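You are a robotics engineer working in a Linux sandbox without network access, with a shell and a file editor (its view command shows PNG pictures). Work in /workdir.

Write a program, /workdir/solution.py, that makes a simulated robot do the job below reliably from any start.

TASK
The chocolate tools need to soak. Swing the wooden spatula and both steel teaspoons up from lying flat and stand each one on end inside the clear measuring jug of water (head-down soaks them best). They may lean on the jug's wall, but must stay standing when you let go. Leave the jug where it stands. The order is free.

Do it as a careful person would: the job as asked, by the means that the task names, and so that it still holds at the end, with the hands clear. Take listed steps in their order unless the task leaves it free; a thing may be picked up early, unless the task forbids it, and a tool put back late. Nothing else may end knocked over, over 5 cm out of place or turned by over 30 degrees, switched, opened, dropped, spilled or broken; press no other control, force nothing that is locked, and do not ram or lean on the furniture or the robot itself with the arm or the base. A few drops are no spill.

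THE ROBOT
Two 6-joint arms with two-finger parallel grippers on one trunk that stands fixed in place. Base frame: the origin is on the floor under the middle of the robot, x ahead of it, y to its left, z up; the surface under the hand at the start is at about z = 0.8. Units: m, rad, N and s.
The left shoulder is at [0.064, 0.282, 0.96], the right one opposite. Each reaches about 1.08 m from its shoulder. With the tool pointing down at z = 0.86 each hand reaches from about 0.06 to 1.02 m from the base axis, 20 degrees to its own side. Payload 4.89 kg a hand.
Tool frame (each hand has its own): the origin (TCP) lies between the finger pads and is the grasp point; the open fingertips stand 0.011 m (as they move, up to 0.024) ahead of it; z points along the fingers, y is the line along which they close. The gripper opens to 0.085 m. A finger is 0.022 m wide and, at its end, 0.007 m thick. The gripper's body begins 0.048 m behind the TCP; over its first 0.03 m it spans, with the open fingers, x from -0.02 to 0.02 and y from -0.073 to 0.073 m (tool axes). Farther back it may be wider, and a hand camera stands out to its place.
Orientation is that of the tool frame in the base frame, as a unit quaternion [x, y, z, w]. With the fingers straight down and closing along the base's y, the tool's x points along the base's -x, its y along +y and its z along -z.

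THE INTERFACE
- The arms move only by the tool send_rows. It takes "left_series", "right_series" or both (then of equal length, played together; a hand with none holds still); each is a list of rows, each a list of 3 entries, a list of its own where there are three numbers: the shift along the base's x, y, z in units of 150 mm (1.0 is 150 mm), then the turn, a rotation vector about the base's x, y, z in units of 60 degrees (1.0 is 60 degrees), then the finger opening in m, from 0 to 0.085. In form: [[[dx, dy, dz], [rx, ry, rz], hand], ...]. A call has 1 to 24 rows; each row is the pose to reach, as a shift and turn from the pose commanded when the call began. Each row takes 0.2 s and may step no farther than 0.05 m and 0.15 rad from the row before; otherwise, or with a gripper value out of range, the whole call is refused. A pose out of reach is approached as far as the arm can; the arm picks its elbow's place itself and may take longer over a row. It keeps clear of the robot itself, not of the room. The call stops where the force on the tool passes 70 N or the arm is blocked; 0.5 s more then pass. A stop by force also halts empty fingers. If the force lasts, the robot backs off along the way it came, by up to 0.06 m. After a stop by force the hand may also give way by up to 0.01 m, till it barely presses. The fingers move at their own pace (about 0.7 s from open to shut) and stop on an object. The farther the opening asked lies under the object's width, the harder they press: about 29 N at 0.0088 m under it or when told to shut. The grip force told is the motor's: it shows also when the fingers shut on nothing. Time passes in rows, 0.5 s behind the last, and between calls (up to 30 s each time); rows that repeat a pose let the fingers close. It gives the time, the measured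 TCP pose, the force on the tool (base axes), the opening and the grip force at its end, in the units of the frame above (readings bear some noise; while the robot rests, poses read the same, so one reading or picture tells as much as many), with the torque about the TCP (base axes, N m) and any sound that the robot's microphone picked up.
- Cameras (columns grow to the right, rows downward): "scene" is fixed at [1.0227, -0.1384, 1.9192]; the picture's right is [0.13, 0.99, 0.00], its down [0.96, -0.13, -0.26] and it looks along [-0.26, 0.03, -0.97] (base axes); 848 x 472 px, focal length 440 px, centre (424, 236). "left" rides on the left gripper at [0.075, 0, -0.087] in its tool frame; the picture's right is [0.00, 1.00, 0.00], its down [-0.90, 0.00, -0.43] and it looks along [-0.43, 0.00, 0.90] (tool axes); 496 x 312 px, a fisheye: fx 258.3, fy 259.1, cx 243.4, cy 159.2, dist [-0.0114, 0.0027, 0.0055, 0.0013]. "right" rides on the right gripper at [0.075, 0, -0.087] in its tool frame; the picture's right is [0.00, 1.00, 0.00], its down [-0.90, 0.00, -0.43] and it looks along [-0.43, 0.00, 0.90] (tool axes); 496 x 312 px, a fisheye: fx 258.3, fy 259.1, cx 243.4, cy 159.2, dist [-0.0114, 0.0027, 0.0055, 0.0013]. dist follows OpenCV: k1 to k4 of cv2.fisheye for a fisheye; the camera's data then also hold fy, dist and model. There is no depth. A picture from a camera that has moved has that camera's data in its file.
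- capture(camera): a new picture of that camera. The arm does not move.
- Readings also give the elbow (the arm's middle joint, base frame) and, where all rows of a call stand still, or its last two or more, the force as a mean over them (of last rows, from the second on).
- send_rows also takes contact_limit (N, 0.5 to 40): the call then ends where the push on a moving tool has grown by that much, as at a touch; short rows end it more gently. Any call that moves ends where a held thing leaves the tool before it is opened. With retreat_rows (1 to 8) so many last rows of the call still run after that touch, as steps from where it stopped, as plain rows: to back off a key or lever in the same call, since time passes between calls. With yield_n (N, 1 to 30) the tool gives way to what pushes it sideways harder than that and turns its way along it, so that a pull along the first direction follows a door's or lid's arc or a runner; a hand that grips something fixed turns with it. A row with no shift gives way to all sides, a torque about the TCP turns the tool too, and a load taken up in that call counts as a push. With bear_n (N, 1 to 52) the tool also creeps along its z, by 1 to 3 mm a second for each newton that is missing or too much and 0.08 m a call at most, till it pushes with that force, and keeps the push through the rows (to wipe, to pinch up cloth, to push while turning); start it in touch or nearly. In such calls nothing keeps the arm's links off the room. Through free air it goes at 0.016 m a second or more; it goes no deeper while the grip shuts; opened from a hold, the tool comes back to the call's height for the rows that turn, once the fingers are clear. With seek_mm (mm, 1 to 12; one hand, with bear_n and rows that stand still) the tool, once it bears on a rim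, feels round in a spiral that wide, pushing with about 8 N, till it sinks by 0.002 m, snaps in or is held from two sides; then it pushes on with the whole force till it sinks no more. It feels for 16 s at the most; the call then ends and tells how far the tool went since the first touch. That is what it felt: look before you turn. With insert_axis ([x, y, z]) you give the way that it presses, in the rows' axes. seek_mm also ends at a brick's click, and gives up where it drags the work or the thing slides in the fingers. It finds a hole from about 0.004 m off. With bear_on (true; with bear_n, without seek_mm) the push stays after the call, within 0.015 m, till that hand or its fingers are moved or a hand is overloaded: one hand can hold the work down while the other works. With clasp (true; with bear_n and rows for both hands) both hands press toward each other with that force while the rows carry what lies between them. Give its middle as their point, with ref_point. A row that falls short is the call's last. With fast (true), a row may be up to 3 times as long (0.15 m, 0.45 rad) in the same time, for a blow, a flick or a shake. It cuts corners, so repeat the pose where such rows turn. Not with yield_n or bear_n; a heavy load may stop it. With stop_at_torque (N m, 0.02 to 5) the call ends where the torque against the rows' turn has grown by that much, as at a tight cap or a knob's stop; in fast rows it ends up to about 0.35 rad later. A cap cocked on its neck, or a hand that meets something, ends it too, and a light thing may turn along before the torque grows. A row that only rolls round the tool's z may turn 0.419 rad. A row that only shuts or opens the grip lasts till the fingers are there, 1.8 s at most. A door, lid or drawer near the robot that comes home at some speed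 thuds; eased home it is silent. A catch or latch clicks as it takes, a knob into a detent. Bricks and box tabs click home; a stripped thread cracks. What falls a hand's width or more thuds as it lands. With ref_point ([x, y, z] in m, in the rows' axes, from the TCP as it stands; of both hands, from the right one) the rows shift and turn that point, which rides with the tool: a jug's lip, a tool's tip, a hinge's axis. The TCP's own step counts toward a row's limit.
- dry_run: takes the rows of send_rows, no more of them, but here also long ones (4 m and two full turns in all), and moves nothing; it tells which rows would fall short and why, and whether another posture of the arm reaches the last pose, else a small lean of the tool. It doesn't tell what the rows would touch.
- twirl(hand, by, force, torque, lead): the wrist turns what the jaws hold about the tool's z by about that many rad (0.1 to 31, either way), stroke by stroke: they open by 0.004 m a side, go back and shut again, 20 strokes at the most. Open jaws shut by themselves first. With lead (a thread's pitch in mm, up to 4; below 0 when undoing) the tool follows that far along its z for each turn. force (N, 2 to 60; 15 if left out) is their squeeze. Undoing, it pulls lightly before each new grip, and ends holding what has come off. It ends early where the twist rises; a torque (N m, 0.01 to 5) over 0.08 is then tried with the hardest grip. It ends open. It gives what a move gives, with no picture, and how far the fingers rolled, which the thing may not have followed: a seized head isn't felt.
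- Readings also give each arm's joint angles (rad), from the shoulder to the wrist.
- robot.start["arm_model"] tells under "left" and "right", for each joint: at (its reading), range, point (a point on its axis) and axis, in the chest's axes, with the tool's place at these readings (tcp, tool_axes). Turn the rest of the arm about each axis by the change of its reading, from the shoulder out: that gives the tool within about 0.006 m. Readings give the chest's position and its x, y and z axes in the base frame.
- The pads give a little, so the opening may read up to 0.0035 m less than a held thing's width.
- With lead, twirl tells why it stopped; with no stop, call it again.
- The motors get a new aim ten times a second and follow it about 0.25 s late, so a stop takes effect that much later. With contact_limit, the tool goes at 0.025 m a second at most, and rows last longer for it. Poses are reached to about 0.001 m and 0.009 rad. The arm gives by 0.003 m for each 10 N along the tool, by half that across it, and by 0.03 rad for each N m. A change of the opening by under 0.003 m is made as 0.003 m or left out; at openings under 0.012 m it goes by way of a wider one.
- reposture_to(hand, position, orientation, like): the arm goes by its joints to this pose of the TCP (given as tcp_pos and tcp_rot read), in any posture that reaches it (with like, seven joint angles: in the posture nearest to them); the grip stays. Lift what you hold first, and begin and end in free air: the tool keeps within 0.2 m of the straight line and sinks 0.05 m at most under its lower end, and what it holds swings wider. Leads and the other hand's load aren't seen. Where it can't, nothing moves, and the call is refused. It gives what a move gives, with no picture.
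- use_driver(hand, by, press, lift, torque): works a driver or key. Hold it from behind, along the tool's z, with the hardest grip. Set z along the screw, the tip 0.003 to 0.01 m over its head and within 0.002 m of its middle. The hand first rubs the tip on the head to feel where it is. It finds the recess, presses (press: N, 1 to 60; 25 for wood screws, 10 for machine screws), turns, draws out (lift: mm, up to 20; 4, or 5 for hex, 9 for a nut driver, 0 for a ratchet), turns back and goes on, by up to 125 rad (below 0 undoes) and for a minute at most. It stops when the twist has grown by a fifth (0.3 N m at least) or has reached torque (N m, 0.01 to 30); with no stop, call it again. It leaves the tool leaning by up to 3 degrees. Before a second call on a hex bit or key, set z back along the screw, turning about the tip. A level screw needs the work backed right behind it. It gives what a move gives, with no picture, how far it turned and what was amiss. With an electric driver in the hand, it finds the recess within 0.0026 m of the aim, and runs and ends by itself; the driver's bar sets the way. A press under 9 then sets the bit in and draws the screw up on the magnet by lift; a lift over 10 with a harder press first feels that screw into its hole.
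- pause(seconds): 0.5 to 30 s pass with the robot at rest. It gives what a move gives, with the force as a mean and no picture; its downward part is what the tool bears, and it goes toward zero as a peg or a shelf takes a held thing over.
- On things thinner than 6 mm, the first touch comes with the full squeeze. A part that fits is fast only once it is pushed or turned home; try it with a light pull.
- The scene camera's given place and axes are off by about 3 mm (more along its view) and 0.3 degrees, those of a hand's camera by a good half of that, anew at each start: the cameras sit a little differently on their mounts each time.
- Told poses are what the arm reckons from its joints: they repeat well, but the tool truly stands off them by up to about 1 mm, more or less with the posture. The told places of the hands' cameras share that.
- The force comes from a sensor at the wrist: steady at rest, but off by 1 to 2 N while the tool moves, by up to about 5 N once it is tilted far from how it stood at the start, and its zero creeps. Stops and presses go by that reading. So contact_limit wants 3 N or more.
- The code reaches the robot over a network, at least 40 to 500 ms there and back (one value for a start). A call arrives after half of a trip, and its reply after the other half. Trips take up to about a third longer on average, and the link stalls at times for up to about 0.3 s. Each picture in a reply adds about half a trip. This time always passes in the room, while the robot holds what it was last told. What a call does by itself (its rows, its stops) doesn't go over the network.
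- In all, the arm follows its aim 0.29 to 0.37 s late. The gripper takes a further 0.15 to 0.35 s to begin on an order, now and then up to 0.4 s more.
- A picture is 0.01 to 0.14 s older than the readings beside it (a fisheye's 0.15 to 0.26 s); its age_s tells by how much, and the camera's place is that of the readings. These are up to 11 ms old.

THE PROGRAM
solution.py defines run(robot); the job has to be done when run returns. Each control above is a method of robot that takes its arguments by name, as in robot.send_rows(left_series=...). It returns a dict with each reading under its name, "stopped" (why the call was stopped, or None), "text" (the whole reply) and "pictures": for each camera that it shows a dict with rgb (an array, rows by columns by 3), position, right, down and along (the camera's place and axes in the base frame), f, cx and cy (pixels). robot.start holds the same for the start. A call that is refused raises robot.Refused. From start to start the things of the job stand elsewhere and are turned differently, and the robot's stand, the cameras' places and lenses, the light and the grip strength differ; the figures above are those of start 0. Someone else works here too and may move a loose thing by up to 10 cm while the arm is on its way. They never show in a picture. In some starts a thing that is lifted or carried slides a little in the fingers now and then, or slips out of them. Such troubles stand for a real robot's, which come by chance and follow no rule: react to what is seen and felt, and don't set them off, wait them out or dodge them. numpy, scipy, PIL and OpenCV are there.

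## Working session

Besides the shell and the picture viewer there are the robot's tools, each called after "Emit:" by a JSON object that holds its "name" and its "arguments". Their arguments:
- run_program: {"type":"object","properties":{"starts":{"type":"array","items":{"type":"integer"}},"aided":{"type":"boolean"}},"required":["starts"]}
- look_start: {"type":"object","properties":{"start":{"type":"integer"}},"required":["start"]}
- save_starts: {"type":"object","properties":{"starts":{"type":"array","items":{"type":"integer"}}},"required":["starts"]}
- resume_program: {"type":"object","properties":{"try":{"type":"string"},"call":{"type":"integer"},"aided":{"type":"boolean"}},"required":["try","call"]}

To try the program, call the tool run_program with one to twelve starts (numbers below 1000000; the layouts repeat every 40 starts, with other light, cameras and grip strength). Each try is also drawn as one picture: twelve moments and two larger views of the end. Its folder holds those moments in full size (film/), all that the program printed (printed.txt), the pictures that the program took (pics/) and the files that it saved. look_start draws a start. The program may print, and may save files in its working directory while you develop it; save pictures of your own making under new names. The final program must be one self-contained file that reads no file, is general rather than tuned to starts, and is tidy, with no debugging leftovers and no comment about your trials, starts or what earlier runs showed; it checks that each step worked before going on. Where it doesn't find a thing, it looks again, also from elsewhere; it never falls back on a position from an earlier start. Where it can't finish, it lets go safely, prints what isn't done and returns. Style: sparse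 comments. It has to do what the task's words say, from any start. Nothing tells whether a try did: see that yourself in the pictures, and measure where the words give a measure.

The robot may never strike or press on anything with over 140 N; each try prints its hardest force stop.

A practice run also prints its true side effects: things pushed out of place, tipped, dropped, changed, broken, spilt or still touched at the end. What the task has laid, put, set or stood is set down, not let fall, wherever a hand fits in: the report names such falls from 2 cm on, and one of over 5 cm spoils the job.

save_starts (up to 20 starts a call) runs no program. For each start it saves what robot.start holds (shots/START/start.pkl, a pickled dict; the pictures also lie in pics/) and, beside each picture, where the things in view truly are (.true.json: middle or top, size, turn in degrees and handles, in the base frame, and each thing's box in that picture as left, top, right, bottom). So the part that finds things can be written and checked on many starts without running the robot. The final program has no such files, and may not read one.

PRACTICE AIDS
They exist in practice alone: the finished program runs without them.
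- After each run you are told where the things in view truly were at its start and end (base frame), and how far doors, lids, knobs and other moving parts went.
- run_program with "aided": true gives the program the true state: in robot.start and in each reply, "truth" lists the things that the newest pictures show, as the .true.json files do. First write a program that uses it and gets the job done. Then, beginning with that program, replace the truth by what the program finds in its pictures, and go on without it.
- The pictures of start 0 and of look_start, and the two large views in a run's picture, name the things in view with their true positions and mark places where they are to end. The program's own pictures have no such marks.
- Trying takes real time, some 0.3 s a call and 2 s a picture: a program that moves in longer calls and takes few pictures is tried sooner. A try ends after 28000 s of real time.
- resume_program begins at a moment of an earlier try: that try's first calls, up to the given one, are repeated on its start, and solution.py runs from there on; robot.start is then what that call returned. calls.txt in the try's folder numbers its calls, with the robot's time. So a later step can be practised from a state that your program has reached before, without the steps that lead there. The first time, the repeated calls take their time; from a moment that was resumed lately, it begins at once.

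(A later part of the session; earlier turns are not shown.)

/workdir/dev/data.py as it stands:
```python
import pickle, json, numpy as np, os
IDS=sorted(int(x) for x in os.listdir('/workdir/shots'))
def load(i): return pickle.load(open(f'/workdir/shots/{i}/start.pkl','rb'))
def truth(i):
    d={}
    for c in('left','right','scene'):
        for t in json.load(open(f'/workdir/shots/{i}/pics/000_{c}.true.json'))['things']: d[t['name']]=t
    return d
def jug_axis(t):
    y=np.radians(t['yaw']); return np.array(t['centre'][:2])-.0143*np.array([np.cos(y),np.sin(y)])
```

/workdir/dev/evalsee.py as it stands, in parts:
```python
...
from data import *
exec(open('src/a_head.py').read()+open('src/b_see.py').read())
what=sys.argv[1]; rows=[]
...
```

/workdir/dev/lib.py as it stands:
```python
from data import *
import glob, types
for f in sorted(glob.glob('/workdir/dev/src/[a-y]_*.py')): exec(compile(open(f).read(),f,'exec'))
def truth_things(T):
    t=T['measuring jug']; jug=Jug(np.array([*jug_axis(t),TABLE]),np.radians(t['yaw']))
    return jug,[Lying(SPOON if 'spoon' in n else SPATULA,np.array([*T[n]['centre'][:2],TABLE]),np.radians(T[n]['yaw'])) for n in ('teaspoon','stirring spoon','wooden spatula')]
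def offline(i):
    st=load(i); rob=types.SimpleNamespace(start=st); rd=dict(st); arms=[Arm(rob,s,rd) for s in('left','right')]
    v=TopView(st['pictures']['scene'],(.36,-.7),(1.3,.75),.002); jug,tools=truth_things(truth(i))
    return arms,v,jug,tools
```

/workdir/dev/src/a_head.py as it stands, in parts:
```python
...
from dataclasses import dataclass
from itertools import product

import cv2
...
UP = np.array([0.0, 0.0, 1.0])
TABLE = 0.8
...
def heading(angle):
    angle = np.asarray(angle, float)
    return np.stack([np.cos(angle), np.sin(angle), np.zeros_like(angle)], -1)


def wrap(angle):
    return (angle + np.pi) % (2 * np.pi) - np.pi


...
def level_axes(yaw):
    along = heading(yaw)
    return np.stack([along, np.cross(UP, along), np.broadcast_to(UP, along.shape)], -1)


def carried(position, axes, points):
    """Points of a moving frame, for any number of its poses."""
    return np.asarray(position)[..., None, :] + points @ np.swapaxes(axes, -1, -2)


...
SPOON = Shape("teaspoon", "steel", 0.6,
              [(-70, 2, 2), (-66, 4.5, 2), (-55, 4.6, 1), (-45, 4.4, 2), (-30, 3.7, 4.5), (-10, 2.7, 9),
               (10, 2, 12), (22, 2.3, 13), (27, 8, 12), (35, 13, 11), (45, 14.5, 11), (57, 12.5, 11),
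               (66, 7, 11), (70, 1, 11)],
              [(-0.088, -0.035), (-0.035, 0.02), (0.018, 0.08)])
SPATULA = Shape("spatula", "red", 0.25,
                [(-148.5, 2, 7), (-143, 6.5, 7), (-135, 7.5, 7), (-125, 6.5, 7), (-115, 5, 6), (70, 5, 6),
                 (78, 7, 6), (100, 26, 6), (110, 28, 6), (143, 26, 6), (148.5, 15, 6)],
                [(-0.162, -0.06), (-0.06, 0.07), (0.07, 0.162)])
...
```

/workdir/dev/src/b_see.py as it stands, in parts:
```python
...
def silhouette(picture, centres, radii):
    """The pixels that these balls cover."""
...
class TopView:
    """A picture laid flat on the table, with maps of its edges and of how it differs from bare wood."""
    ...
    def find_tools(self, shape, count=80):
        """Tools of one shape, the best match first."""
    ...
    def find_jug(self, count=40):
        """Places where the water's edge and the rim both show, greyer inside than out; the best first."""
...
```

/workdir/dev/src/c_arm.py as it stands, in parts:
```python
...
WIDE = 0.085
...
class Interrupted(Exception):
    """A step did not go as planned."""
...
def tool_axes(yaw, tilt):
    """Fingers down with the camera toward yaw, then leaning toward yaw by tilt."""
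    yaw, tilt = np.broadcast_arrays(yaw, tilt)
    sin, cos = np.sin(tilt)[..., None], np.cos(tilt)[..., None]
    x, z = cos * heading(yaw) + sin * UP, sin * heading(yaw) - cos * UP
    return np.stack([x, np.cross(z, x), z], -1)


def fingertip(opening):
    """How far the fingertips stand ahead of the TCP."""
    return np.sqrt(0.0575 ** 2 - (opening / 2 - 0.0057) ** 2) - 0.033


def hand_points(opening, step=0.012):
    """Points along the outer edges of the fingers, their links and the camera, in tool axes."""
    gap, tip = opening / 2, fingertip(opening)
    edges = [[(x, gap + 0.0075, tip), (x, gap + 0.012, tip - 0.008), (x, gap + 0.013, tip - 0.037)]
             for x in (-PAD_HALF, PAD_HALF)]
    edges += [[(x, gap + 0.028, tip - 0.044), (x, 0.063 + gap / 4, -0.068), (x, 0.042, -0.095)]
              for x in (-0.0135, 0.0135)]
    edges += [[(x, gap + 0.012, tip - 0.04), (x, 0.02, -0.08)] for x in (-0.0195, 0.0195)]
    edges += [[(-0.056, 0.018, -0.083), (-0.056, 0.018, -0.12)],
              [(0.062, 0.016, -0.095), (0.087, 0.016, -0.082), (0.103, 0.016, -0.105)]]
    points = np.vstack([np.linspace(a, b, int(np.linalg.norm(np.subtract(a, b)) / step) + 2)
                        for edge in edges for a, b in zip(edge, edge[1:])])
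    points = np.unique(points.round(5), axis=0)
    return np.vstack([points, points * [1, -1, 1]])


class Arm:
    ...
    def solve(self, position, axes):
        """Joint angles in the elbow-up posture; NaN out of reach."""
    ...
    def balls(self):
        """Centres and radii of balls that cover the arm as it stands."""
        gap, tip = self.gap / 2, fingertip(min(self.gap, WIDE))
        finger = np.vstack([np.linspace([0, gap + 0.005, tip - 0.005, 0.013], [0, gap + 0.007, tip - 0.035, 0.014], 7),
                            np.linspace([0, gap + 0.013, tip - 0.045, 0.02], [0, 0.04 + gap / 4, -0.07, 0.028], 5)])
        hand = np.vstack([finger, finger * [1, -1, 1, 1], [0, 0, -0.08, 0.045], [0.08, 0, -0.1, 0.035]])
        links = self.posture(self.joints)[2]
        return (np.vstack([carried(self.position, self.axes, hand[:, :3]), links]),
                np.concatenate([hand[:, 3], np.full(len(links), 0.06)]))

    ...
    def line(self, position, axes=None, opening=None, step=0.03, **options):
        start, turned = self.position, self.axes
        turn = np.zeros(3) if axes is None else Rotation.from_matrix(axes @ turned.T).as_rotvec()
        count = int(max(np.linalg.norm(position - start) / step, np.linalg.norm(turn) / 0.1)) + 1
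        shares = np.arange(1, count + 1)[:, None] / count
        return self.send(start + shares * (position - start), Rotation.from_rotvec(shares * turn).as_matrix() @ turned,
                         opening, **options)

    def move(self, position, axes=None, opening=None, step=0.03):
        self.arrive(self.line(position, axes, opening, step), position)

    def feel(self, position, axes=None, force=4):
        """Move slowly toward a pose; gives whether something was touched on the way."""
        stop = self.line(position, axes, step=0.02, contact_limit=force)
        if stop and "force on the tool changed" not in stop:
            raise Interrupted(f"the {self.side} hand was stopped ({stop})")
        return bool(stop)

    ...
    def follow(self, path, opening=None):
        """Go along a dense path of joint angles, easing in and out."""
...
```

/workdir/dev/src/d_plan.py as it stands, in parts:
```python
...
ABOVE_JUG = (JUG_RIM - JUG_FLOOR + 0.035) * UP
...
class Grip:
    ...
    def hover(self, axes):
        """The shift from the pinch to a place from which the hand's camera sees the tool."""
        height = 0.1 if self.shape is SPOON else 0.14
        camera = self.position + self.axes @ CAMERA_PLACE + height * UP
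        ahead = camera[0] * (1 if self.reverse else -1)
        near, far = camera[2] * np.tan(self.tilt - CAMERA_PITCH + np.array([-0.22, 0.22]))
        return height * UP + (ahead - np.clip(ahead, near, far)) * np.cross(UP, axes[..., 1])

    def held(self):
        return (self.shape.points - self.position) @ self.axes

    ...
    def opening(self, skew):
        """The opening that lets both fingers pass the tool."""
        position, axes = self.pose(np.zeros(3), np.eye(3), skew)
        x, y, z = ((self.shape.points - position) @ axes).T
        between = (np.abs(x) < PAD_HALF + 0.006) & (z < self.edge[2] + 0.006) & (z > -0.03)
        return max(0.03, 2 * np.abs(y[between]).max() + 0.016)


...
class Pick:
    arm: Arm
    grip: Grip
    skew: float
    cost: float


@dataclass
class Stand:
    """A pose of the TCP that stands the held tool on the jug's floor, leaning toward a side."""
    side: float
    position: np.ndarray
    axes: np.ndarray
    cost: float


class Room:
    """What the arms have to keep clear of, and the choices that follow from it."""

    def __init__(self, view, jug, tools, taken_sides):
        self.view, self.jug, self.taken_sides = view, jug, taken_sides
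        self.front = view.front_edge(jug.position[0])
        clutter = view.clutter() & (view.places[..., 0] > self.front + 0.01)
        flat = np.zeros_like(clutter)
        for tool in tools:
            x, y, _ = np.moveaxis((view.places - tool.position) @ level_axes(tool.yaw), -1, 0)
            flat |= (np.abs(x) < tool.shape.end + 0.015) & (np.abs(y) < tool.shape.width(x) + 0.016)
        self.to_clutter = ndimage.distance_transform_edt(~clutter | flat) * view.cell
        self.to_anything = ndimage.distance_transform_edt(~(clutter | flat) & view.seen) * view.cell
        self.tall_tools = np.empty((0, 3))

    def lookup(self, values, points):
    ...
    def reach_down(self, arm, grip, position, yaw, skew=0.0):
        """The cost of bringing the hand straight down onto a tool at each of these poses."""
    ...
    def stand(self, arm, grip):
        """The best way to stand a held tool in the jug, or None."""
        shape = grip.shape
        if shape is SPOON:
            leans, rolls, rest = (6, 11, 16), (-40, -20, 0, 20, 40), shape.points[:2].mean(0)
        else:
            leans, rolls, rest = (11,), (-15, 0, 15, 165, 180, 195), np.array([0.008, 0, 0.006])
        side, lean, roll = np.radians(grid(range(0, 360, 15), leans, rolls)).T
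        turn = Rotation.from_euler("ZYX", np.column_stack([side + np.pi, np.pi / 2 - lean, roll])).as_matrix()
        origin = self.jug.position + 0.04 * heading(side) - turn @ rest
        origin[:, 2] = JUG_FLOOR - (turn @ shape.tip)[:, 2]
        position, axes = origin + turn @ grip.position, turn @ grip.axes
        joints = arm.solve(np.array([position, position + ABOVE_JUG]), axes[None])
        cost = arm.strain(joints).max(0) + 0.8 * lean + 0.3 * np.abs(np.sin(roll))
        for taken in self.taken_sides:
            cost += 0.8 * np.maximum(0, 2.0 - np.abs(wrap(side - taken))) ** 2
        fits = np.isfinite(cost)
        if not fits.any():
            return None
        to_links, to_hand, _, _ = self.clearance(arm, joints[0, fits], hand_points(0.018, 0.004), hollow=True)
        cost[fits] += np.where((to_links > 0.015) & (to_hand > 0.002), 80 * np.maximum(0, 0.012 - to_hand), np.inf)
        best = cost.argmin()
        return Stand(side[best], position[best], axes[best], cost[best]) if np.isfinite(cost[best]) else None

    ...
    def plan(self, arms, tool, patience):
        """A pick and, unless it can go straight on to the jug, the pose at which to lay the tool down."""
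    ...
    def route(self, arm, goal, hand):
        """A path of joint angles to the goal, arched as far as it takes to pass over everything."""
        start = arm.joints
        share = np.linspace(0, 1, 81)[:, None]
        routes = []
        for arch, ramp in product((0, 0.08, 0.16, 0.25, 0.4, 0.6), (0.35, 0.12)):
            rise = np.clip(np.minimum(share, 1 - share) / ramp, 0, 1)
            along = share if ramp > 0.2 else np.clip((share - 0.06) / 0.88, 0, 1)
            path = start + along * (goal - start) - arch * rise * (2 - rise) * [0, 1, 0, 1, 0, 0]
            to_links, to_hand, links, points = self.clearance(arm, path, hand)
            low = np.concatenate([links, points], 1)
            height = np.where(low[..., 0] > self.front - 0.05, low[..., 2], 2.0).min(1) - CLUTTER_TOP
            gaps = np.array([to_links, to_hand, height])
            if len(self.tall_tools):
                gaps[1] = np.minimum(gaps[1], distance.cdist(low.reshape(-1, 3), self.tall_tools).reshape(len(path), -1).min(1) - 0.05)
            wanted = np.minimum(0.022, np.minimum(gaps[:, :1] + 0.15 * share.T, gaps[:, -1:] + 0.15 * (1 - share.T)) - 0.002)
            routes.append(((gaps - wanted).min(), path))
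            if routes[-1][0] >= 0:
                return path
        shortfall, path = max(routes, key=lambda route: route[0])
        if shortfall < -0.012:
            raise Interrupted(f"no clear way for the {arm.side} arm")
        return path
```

```bash
cd /workdir/dev; export OMP_NUM_THREADS=1 OPENBLAS_NUM_THREADS=1
cat > src/e_job.py <<'EOF'


# ---------------------------------------------------------------- the job

SURE = {SPOON: 0.5, SPATULA: 0.4}
JUG_SURE = 0.3


def apart(a, b):
    return np.linalg.norm(a.position - b.position)


class Job:
    def __init__(self, robot):
        self.robot, self.readings = robot, dict(robot.start)
        self.arms = [Arm(robot, side, self.readings) for side in ("left", "right")]
        self.todo = [SPOON, SPOON, SPATULA]
        self.standing = []
        self.not_there = []
        self.room = self.jug = self.jug_in_scene = None

    def view(self, camera, low, high, cell):
        self.readings.update(self.robot.pause(seconds=0.5))
        picture = self.robot.capture(camera=camera)["pictures"][camera]
        hidden = np.any([silhouette(picture, *arm.balls()) for arm in self.arms], 0)
        return TopView(picture, low, high, cell, hidden)

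    def close_view(self, arm, middle, half):
        return self.view(arm.side, middle - half, middle + half, 0.001)

    def go(self, arm, position, axes, opening=None, held=np.empty((0, 3))):
        for other in self.arms:
            if other is not arm:
                self.park(other)
        goal = arm.solve(position, axes)
        if not np.isfinite(goal).all():
            raise Interrupted(f"the {arm.side} hand cannot reach {position.round(2)}")
        hand = np.vstack([hand_points(arm.opening if opening is None else opening, 0.02), held])
        arm.follow(self.room.route(arm, goal, hand), opening)

    def park(self, arm):
        if np.abs(arm.joints - arm.home).max() > 0.1:
            arm.follow(self.room.route(arm, arm.home, hand_points(WIDE, 0.02)), WIDE)

    def survey(self):
        """Find the jug and the tools that still lie on the table."""
        view = self.view("scene", (0.36, -0.7), (1.3, 0.75), 0.002)
        jug = view.find_jug()[0]
        tools = []
        for shape in (SPATULA, SPOON):
            if shape in self.todo:
                found = [tool for tool in view.find_tools(shape) if tool.score > SURE[shape] and apart(tool, jug) > 0.06
                         and all(apart(tool, other) > 0.03 for other in self.not_there)]
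                tools += found[:self.todo.count(shape)]
        moved = self.jug is None or apart(jug, self.jug_in_scene) > 0.005
        self.room = Room(view, jug if moved else self.jug, tools, self.standing)
        if moved:
            self.jug_in_scene = jug
            self.room.jug = self.jug = self.look_at_jug(jug)
        return tools

    def look_at_jug(self, jug):
        arm = min(self.arms, key=lambda arm: np.linalg.norm(arm.base - jug.position))
        outward = np.arctan2(*(jug.position - arm.base)[1::-1])
        self.go(arm, jug.position + 0.04 * heading(outward) + 0.3 * UP, tool_axes(outward + np.pi, 0.0), WIDE)
        seen = self.close_view(arm, jug.position, 0.22).find_jug()[0]
        if seen.score < JUG_SURE:
            raise Interrupted("the jug is not where it seemed")
        return seen

    def look_at(self, arm, tool):
        found = self.close_view(arm, tool.position, tool.shape.end + 0.13).find_tools(tool.shape, 30)
        best = max(found, key=lambda seen: seen.score - 0.8 * apart(seen, tool))
        return best if best.score > SURE[tool.shape] else None

    def pick_up(self, tool, patience):
        """Pinch and lift a tool; gives the pick, and the spot to lay it on if it cannot go into the jug yet."""
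        for _ in range(5):
            _, pick, spot = self.room.plan(self.arms, tool, patience)
            if pick is None:
                raise Interrupted(f"the {tool.shape.name} is out of reach")
            position, axes = pick.pose(tool)
            self.go(pick.arm, position + pick.grip.hover(axes), axes, WIDE)
            seen = self.look_at(pick.arm, tool)
            if seen and self.still_fits(pick, tool, seen):
                position, axes = pick.pose(seen)
                pick.arm.move(position + 0.04 * UP, axes, pick.grip.opening(pick.skew))
                tool, seen = seen, self.look_at(pick.arm, seen)
                if seen and self.still_fits(pick, tool, seen):
                    self.pinch(pick, seen)
                    return pick, spot
                pick.arm.move(position + pick.grip.hover(axes), axes, WIDE)
                seen = seen or self.look_at(pick.arm, tool)
            if not seen:
                raise Interrupted(f"the {tool.shape.name} is not where it seemed")
            tool = seen
        raise Interrupted(f"no hold on the {tool.shape.name}")

    def still_fits(self, pick, planned, seen):
        cost = self.room.reach_down(pick.arm, pick.grip, seen.position[None], np.array([seen.yaw]), pick.skew)[0]
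        return apart(planned, seen) < 0.02 and abs(wrap(planned.yaw - seen.yaw)) < 0.15 and cost < pick.cost + 1

    def pinch(self, pick, tool):
        arm, grip = pick.arm, pick.grip
        position, axes = pick.pose(tool)
        position = position + (fingertip(0.01) - fingertip(arm.opening)) * axes[:, 2]
        arm.move(position + 0.025 * UP, axes)
        if not arm.feel(position - 0.008 * UP) or arm.position[2] > position[2] + 0.004:
            raise Interrupted(f"the fingers did not meet the table beside the {tool.shape.name}")
        arm.move(arm.position + 0.0005 * UP)
        arm.pinch()
        if not arm.holds:
            raise Interrupted(f"missed the {tool.shape.name}")
        arm.move(arm.position + 0.03 * UP, step=0.012)
        arm.move(position + grip.hover(axes), step=0.025)
        if not arm.holds:
            raise Interrupted(f"lost the {tool.shape.name}")
        self.view(arm.side, position - 0.02, position + 0.02, 0.002)

    def lay_down(self, pick, spot):
        arm, grip = pick.arm, pick.grip
        position, axes = grip.pose(spot.position, level_axes(spot.yaw))
        self.go(arm, position + grip.hover(axes), axes, held=grip.held())
        arm.move(position + 0.03 * UP)
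        arm.feel(position - 0.005 * UP)
        arm.move(arm.position + 0.001 * UP)
        arm.grip(0.036)
        arm.move(position + 0.04 * UP)

    def put_in(self, pick):
        arm, grip = pick.arm, pick.grip
        stand = self.room.stand(arm, grip)
        self.go(arm, stand.position + ABOVE_JUG, stand.axes, held=grip.held())
        self.view(arm.side, stand.position - 0.02, stand.position + 0.02, 0.002)
        self.view("scene", self.jug.position - 0.25, self.jug.position + 0.25, 0.002)
        touched = arm.feel(stand.position - 0.02 * UP)
        self.view("scene", self.jug.position - 0.25, self.jug.position + 0.25, 0.002)
        self.view(arm.side, stand.position - 0.02, stand.position + 0.02, 0.002)
        if not touched or arm.position[2] > stand.position[2] + 0.015:
            arm.move(stand.position + ABOVE_JUG)
            raise Interrupted(f"the {grip.shape.name} did not meet the jug's floor")
        arm.move(arm.position + 0.0005 * UP)
        arm.grip(0.018 if grip.shape is SPOON else 0.05)
        self.view(arm.side, stand.position - 0.02, stand.position + 0.02, 0.002)
        if grip.shape is SPOON:
            arm.move(arm.position + 0.03 * (UP - stand.axes[:, 2]), step=0.015)
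            arm.move(arm.position + 0.08 * UP)
        else:
            arm.move(arm.position - 0.1 * stand.axes[:, 2], step=0.02)
        self.todo.remove(grip.shape)
        self.standing.append(stand)
        self.view(arm.side, stand.position - 0.02, stand.position + 0.02, 0.002)

    def stand_next(self):
        tools = self.survey()
        tools = [tool for tool in tools if tool.shape is SPOON] or tools
        if not tools:
            raise Interrupted("no tool in sight")
        tool = max(tools, key=lambda tool: tool.score)
        for patience in (0.9, 2.0, 4.0):
            pick, spot = self.pick_up(tool, patience)
            if spot is None:
                return self.put_in(pick)
            self.lay_down(pick, spot)
            tool = spot

    def recover(self):
        for arm in self.arms:
            if arm.position[2] < TABLE + 0.15:
                arm.grip(max(arm.opening, 0.03))
                arm.line(arm.position + 0.1 * UP)

    def run(self):
        for _ in range(7):
            if self.todo:
                try:
                    self.stand_next()
                except (Interrupted, self.robot.Refused) as trouble:
                    print("Trying again:", trouble)
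                    self.recover()
                for arm in self.arms:
                    self.park(arm)
        print("Not done: " + ", ".join(shape.name for shape in self.todo) if self.todo else "All three stand in the jug.")


def run(robot):
    Job(robot).run()
EOF
python - <<'EOF'
def sub(f,a,b,n=1):
    s=open(f).read(); assert a in s,(f,a); open(f,'w').write(s.replace(a,b,n))
sub('src/d_plan.py','''    skew: float
    cost: float

''','''    skew: float
    cost: float

    def pose(self, tool):
        return self.grip.pose(tool.position, level_axes(tool.yaw), self.skew)

''')
sub('src/d_plan.py','''    axes: np.ndarray
    cost: float
''','''    axes: np.ndarray
    cost: float
    shape: Shape
    points: np.ndarray
''')
sub('src/d_plan.py','''        return Stand(side[best], position[best], axes[best], cost[best]) if np.isfinite(cost[best]) else None''','''        points = carried(origin[best], turn[best], shape.points) - self.jug.position
        return Stand(side[best], position[best], axes[best], cost[best], shape, points) if np.isfinite(cost[best]) else None''')
sub('src/d_plan.py','''jug, tools, taken_sides):
        self.view, self.jug, self.taken_sides = view, jug, taken_sides''','''jug, tools, standing):
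        self.view, self.jug, self.standing = view, jug, standing''')
sub('src/d_plan.py','''        self.tall_tools = np.empty((0, 3))
''','')
sub('src/d_plan.py','''for taken in self.taken_sides:
            cost += 0.8 * np.maximum(0, 2.0 - np.abs(wrap(side - taken))) ** 2''','''for other in self.standing:
            cost += 0.8 * np.maximum(0, 2.0 - np.abs(wrap(side - other.side))) ** 2''')
sub('src/d_plan.py','''            if len(self.tall_tools):
                gaps[1] = np.minimum(gaps[1], distance.cdist(low.reshape(-1, 3), self.tall_tools).reshape(len(path), -1).min(1) - 0.05)
''','''            for other in self.standing:
                if other.shape is SPATULA:
                    to_handle = distance.cdist(low.reshape(-1, 3), other.points + self.jug.position) - 0.05
                    gaps = np.vstack([gaps, to_handle.reshape(len(path), -1).min(1)])
''')
sub('src/c_arm.py','''def hand_points(opening, step=0.012):''','''@cache
def hand_points(opening, step):''')
sub('src/a_head.py','''from itertools import product
''','''from functools import cache
from itertools import product
''')
sub('src/d_plan.py','''        return max(0.03, 2 * np.abs(y[between]).max() + 0.016)''','''        return max(0.03, round(2 * np.abs(y[between]).max() + 0.016, 3))''')
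EOF
cat > src/z_debug.py <<'EOF'


import pickle as _pickle, sys as _sys, time as _time
_S = {"truth": {}, "n": 0, "t": 0}
_NAMES = {"teaspoon": "R", "stirring spoon": "L", "wooden spatula": "W", "measuring jug": "J"}


def _log(*a):
    with open("log.txt", "a") as f:
        print("%6.1f" % _S["t"], *a, file=f)


def _note(r):
    _S["t"] = r.get("time", _S["t"])
    for t in r.get("truth") or []:
        k = _NAMES.get(t["name"])
        if k:
            _S["truth"][k] = t


def _stack():
    f, names = _sys._getframe(2), []
    while f:
        if isinstance(f.f_locals.get("self"), Job) and not f.f_code.co_name.startswith("<"):
            names.append(f.f_code.co_name)
        f = f.f_back
    return "/".join(n for n in names[::-1] if n not in ("run", "stand_next", "wrapper", "view", "close_view"))


class _Robot:
    def __init__(self, robot):
        self._r, self.start, self.Refused = robot, robot.start, robot.Refused
        self._last = dict(robot.start)
        _note(robot.start)

    def send_rows(self, **k):
        side = "left" if "left_series" in k else "right"
        try:
            r = self._r.send_rows(**k)
        except self.Refused as e:
            _log("REFUSED", e)
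            raise
        _note(r)
        self._last = r
        _log("  rows", _stack(), side[0], len(k[side + "_series"]), r[side + "_tcp_pos"], "gap", r[side + "_finger_gap"],
             "F", r[side + "_wrist_force"], (r["stopped"] or "")[:110], "SOUND " + str(r.get("sound")) if r.get("sound") else "")
        return r

    def capture(self, camera):
        r = self._r.capture(camera=camera)
        _note(r)
        _S["n"] += 1
        now = {_NAMES[t["name"]]: t for t in r.get("truth") or [] if t["name"] in _NAMES}
        _pickle.dump(dict(camera=camera, picture=r["pictures"][camera], readings={k: v for k, v in self._last.items() if k not in ("pictures", "truth")},
                          truth=dict(_S["truth"]), now=now, tag=_stack(), extra=_S.get("extra"), start={k: self.start[k] for k in ("arm_model", "chest position")}),
                     open("c%03d.pkl" % _S["n"], "wb"))
        _log("PIC", _S["n"], camera, _stack(), " ".join("%s%s y%d t%d z%s" % (k, t["centre"], t["yaw"], t["tilt"], t["foot_top_z"]) for k, t in now.items()))
        return r

    def __getattr__(self, name):
        def call(**k):
            r = getattr(self._r, name)(**k)
            _note(r)
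            if "time" in r:
                self._last = r
            return r
        return call


def _show(x):
    if isinstance(x, (list, tuple)):
        return "[" + ", ".join(_show(y) for y in x) + "]"
    if isinstance(x, (Lying, Jug)):
        return "%s(%.3f %.3f y%.0f s%.2f)" % (x.shape.name if isinstance(x, Lying) else "jug", *x.position[:2], np.degrees(x.yaw), x.score)
    if isinstance(x, Pick):
        _S["extra"] = (x.arm.side, x.grip.shape.name, x.grip.station, x.grip.tilt, x.grip.reverse)
        return "pick(%s u%.3f tilt%.0f rev%d skew%.0f c%.2f)" % (x.arm.side, x.grip.station, np.degrees(x.grip.tilt), x.grip.reverse, np.degrees(x.skew), x.cost)
    if isinstance(x, Stand):
        return "stand(side%.0f %s c%.2f)" % (np.degrees(x.side), x.position.round(4), x.cost)
    if isinstance(x, (float, np.floating)):
        return "%.3f" % x
    if isinstance(x, np.ndarray):
        return str(x.round(3).tolist())
    return type(x).__name__ if isinstance(x, (Grip, Arm)) else str(x)


def _trace(cls, name, cut=None):
    if not hasattr(cls, name):
        return
    plain = getattr(cls, name)

    def wrapper(self, *a, **k):
        t = _time.time()
        out = plain(self, *a, **k)
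        if name != "stand" or _sys._getframe(1).f_code.co_name not in ("plan", "finals", "<listcomp>"):
            _log(name.upper(), _show(out[:cut] if cut else out), "%.1fs" % (_time.time() - t))
        return out
    setattr(cls, name, wrapper)


_trace(TopView, "find_tools", 4)
_trace(TopView, "find_jug", 2)
for _n in ("plan", "stand"):
    _trace(Room, _n)
for _n in ("survey", "look_in_hand", "look_in_jug"):
    _trace(Job, _n)
_print = print


def print(*a):
    _log("PRINT", *a)
    _print("%.0f" % _S["t"], *a)


def run(robot):
    Job(_Robot(robot)).run()
EOF
cat > build.sh <<'EOF'
#!/bin/bash
cd /workdir/dev
if [ "$1" = final ]; then cat src/[a-y]_*.py > ../solution.py; else cat src/[a-z]_*.py > ../solution.py; fi
python -m py_compile ../solution.py && wc -l ../solution.py
EOF
chmod +x build.sh; ./build.sh
cat > t1.py <<'EOF'
from lib import *
from PIL import Image
import types
st=load(4); rob=types.SimpleNamespace(start=st)
out=[]
for n in 'abfgh':
    pic,rd=pickle.load(open(f'/workdir/runs/007_start4/{n}.pkl','rb'))
    arms=[Arm(rob,s,rd) for s in('left','right')]
    h=np.any([silhouette(pic,*a.balls()) for a in arms],0)
    im=pic['rgb'].copy(); im[h]=im[h]*0.6+[100,0,0]
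    out.append(np.array(Image.fromarray(im).resize((496,312))))
out.append(out[0]*0)
Image.fromarray(np.vstack([np.hstack(out[:3]),np.hstack(out[3:])])).save('z.png')
EOF
python t1.py
```

```text
1074 ../solution.py
```

View /workdir/dev/z.png

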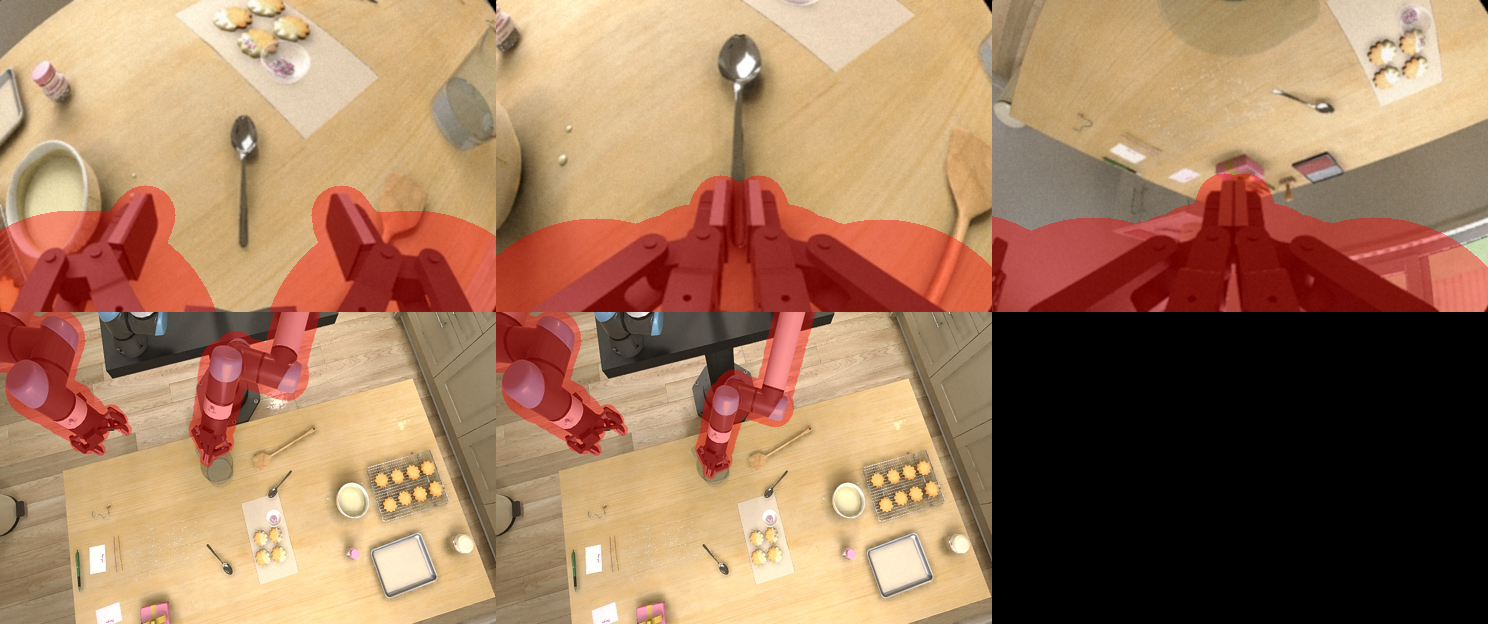

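```bash
cd /workdir/dev; sed -i 's/\[0, gap + 0.013, tip - 0.045, 0.02\], \[0, 0.04 + gap \/ 4, -0.07, 0.028\], 5/[0, gap + 0.013, tip - 0.043, 0.018], [0, 0.04 + gap \/ 4, -0.07, 0.018], 6/' src/c_arm.py; grep -n "0.043" src/c_arm.py; ./build.sh
```

```text
120:                            np.linspace([0, gap + 0.013, tip - 0.043, 0.018], [0, 0.04 + gap / 4, -0.07, 0.018], 6)])
1074 ../solution.py
```

Emit:
{"name": "run_program", "arguments": {"starts": [4], "aided": true}}

```text
start 4: the program crashed; ended at 2 s after 2 calls; force stops 0; side effects: none; picture: runs/008_start4/film.png
truly, at the start (base frame, m): stirring spoon middle [0.835, 0.155, 0.807], turned -39.0 degrees; measuring jug middle [0.689, -0.153, 0.872], turned -140.0 degrees; teaspoon middle [0.994, -0.214, 0.807], turned 32.0 degrees; wooden spatula middle [0.667, 0.146, 0.806], turned -75.0 degrees
truly, at the end (base frame, m): stirring spoon middle [0.835, 0.155, 0.807], turned -39.0 degrees; measuring jug middle [0.689, -0.153, 0.872], turned -140.0 degrees; teaspoon middle [0.994, -0.214, 0.807], turned 32.0 degrees; wooden spatula middle [0.667, 0.146, 0.806], turned -75.0 degrees
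Traceback (most recent call last):
  File "solution.py", line 1074, in run
    Job(_Robot(robot)).run()
    ~~~~~~~~~~~~~~~~~~~~~~^^
  File "solution.py", line 948, in run
    self.stand_next()
    ~~~~~~~~~~~~~~~^^
  File "solution.py", line 926, in stand_next
    tools = self.survey()
  File "solution.py", line 1052, in wrapper
    out = plain(self, *a, **k)
  File "solution.py", line 818, in survey
    view = self.view("scene", (0.36, -0.7), (1.3, 0.75), 0.002)
  File "solution.py", line 795, in view
    picture = self.robot.capture(camera=camera)["pictures"][camera]
              ~~~~~~~~~~~~~~~~~~^^^^^^^^^^^^^^^
  File "solution.py", line 1015, in capture
    _log("PIC", _S["n"], camera, _stack(), " ".join("%s%s y%d t%d z%s" % (k, t["centre"], t["yaw"], t["tilt"], t["foot_top_z"]) for k, t in now.items()))
    ~~~~^^^^^^^^^^^^^^^^^^^^^^^^^^^^^^^^^^^^^^^^^^^^^^^^^^^^^^^^^^^^^^^^^^^^^^^^^^^^^^^^^^^^^^^^^^^^^^^^^^^^^^^^^^^^^^^^^^^^^^^^^^^^^^^^^^^^^^^^^^^^^^^^^
  File "solution.py", line 968, in _log
    print("%6.1f" % _S["t"], *a, file=f)
    ~~~~~^^^^^^^^^^^^^^^^^^^^^^^^^^^^^^^
TypeError: print() got an unexpected keyword argument 'file'
```

```bash
cd /workdir/dev; sed -i 's/        print("%6.1f" % _S\["t"\], \*a, file=f)/        _print("%6.1f" % _S["t"], *a, file=f)/' src/z_debug.py; ./build.sh
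```

```text
1074 ../solution.py
```

Emit:
{"name": "run_program", "arguments": {"starts": [4], "aided": true}}

```text
start 4: the program ran to its end; ended at 309 s after 144 calls; force stops 0; side effects: none; picture: runs/009_start4/film.png
truly, at the start (base frame, m): stirring spoon middle [0.835, 0.155, 0.807], turned -39.0 degrees; measuring jug middle [0.689, -0.153, 0.872], turned -140.0 degrees; teaspoon middle [0.994, -0.214, 0.807], turned 32.0 degrees; wooden spatula middle [0.667, 0.146, 0.806], turned -75.0 degrees
truly, at the end (base frame, m): stirring spoon middle [0.692, -0.147, 0.854], turned -37.0 degrees; measuring jug middle [0.689, -0.153, 0.872], turned -140.0 degrees; teaspoon middle [0.703, -0.146, 0.857], turned 157.0 degrees; wooden spatula middle [0.702, -0.183, 0.93], turned 89.0 degrees
114 Trying again: the left hand did not arrive (stopped in row 14 (left hand): the held thing left the tool; the commanded pose is now the measured one)
245 Trying again: the spatula did not meet the jug's floor
263 Trying again: the spatula is not where it seemed
283 Trying again: the spatula is not where it seemed
302 Trying again: the spatula is not where it seemed
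309 Not done: spatula
```

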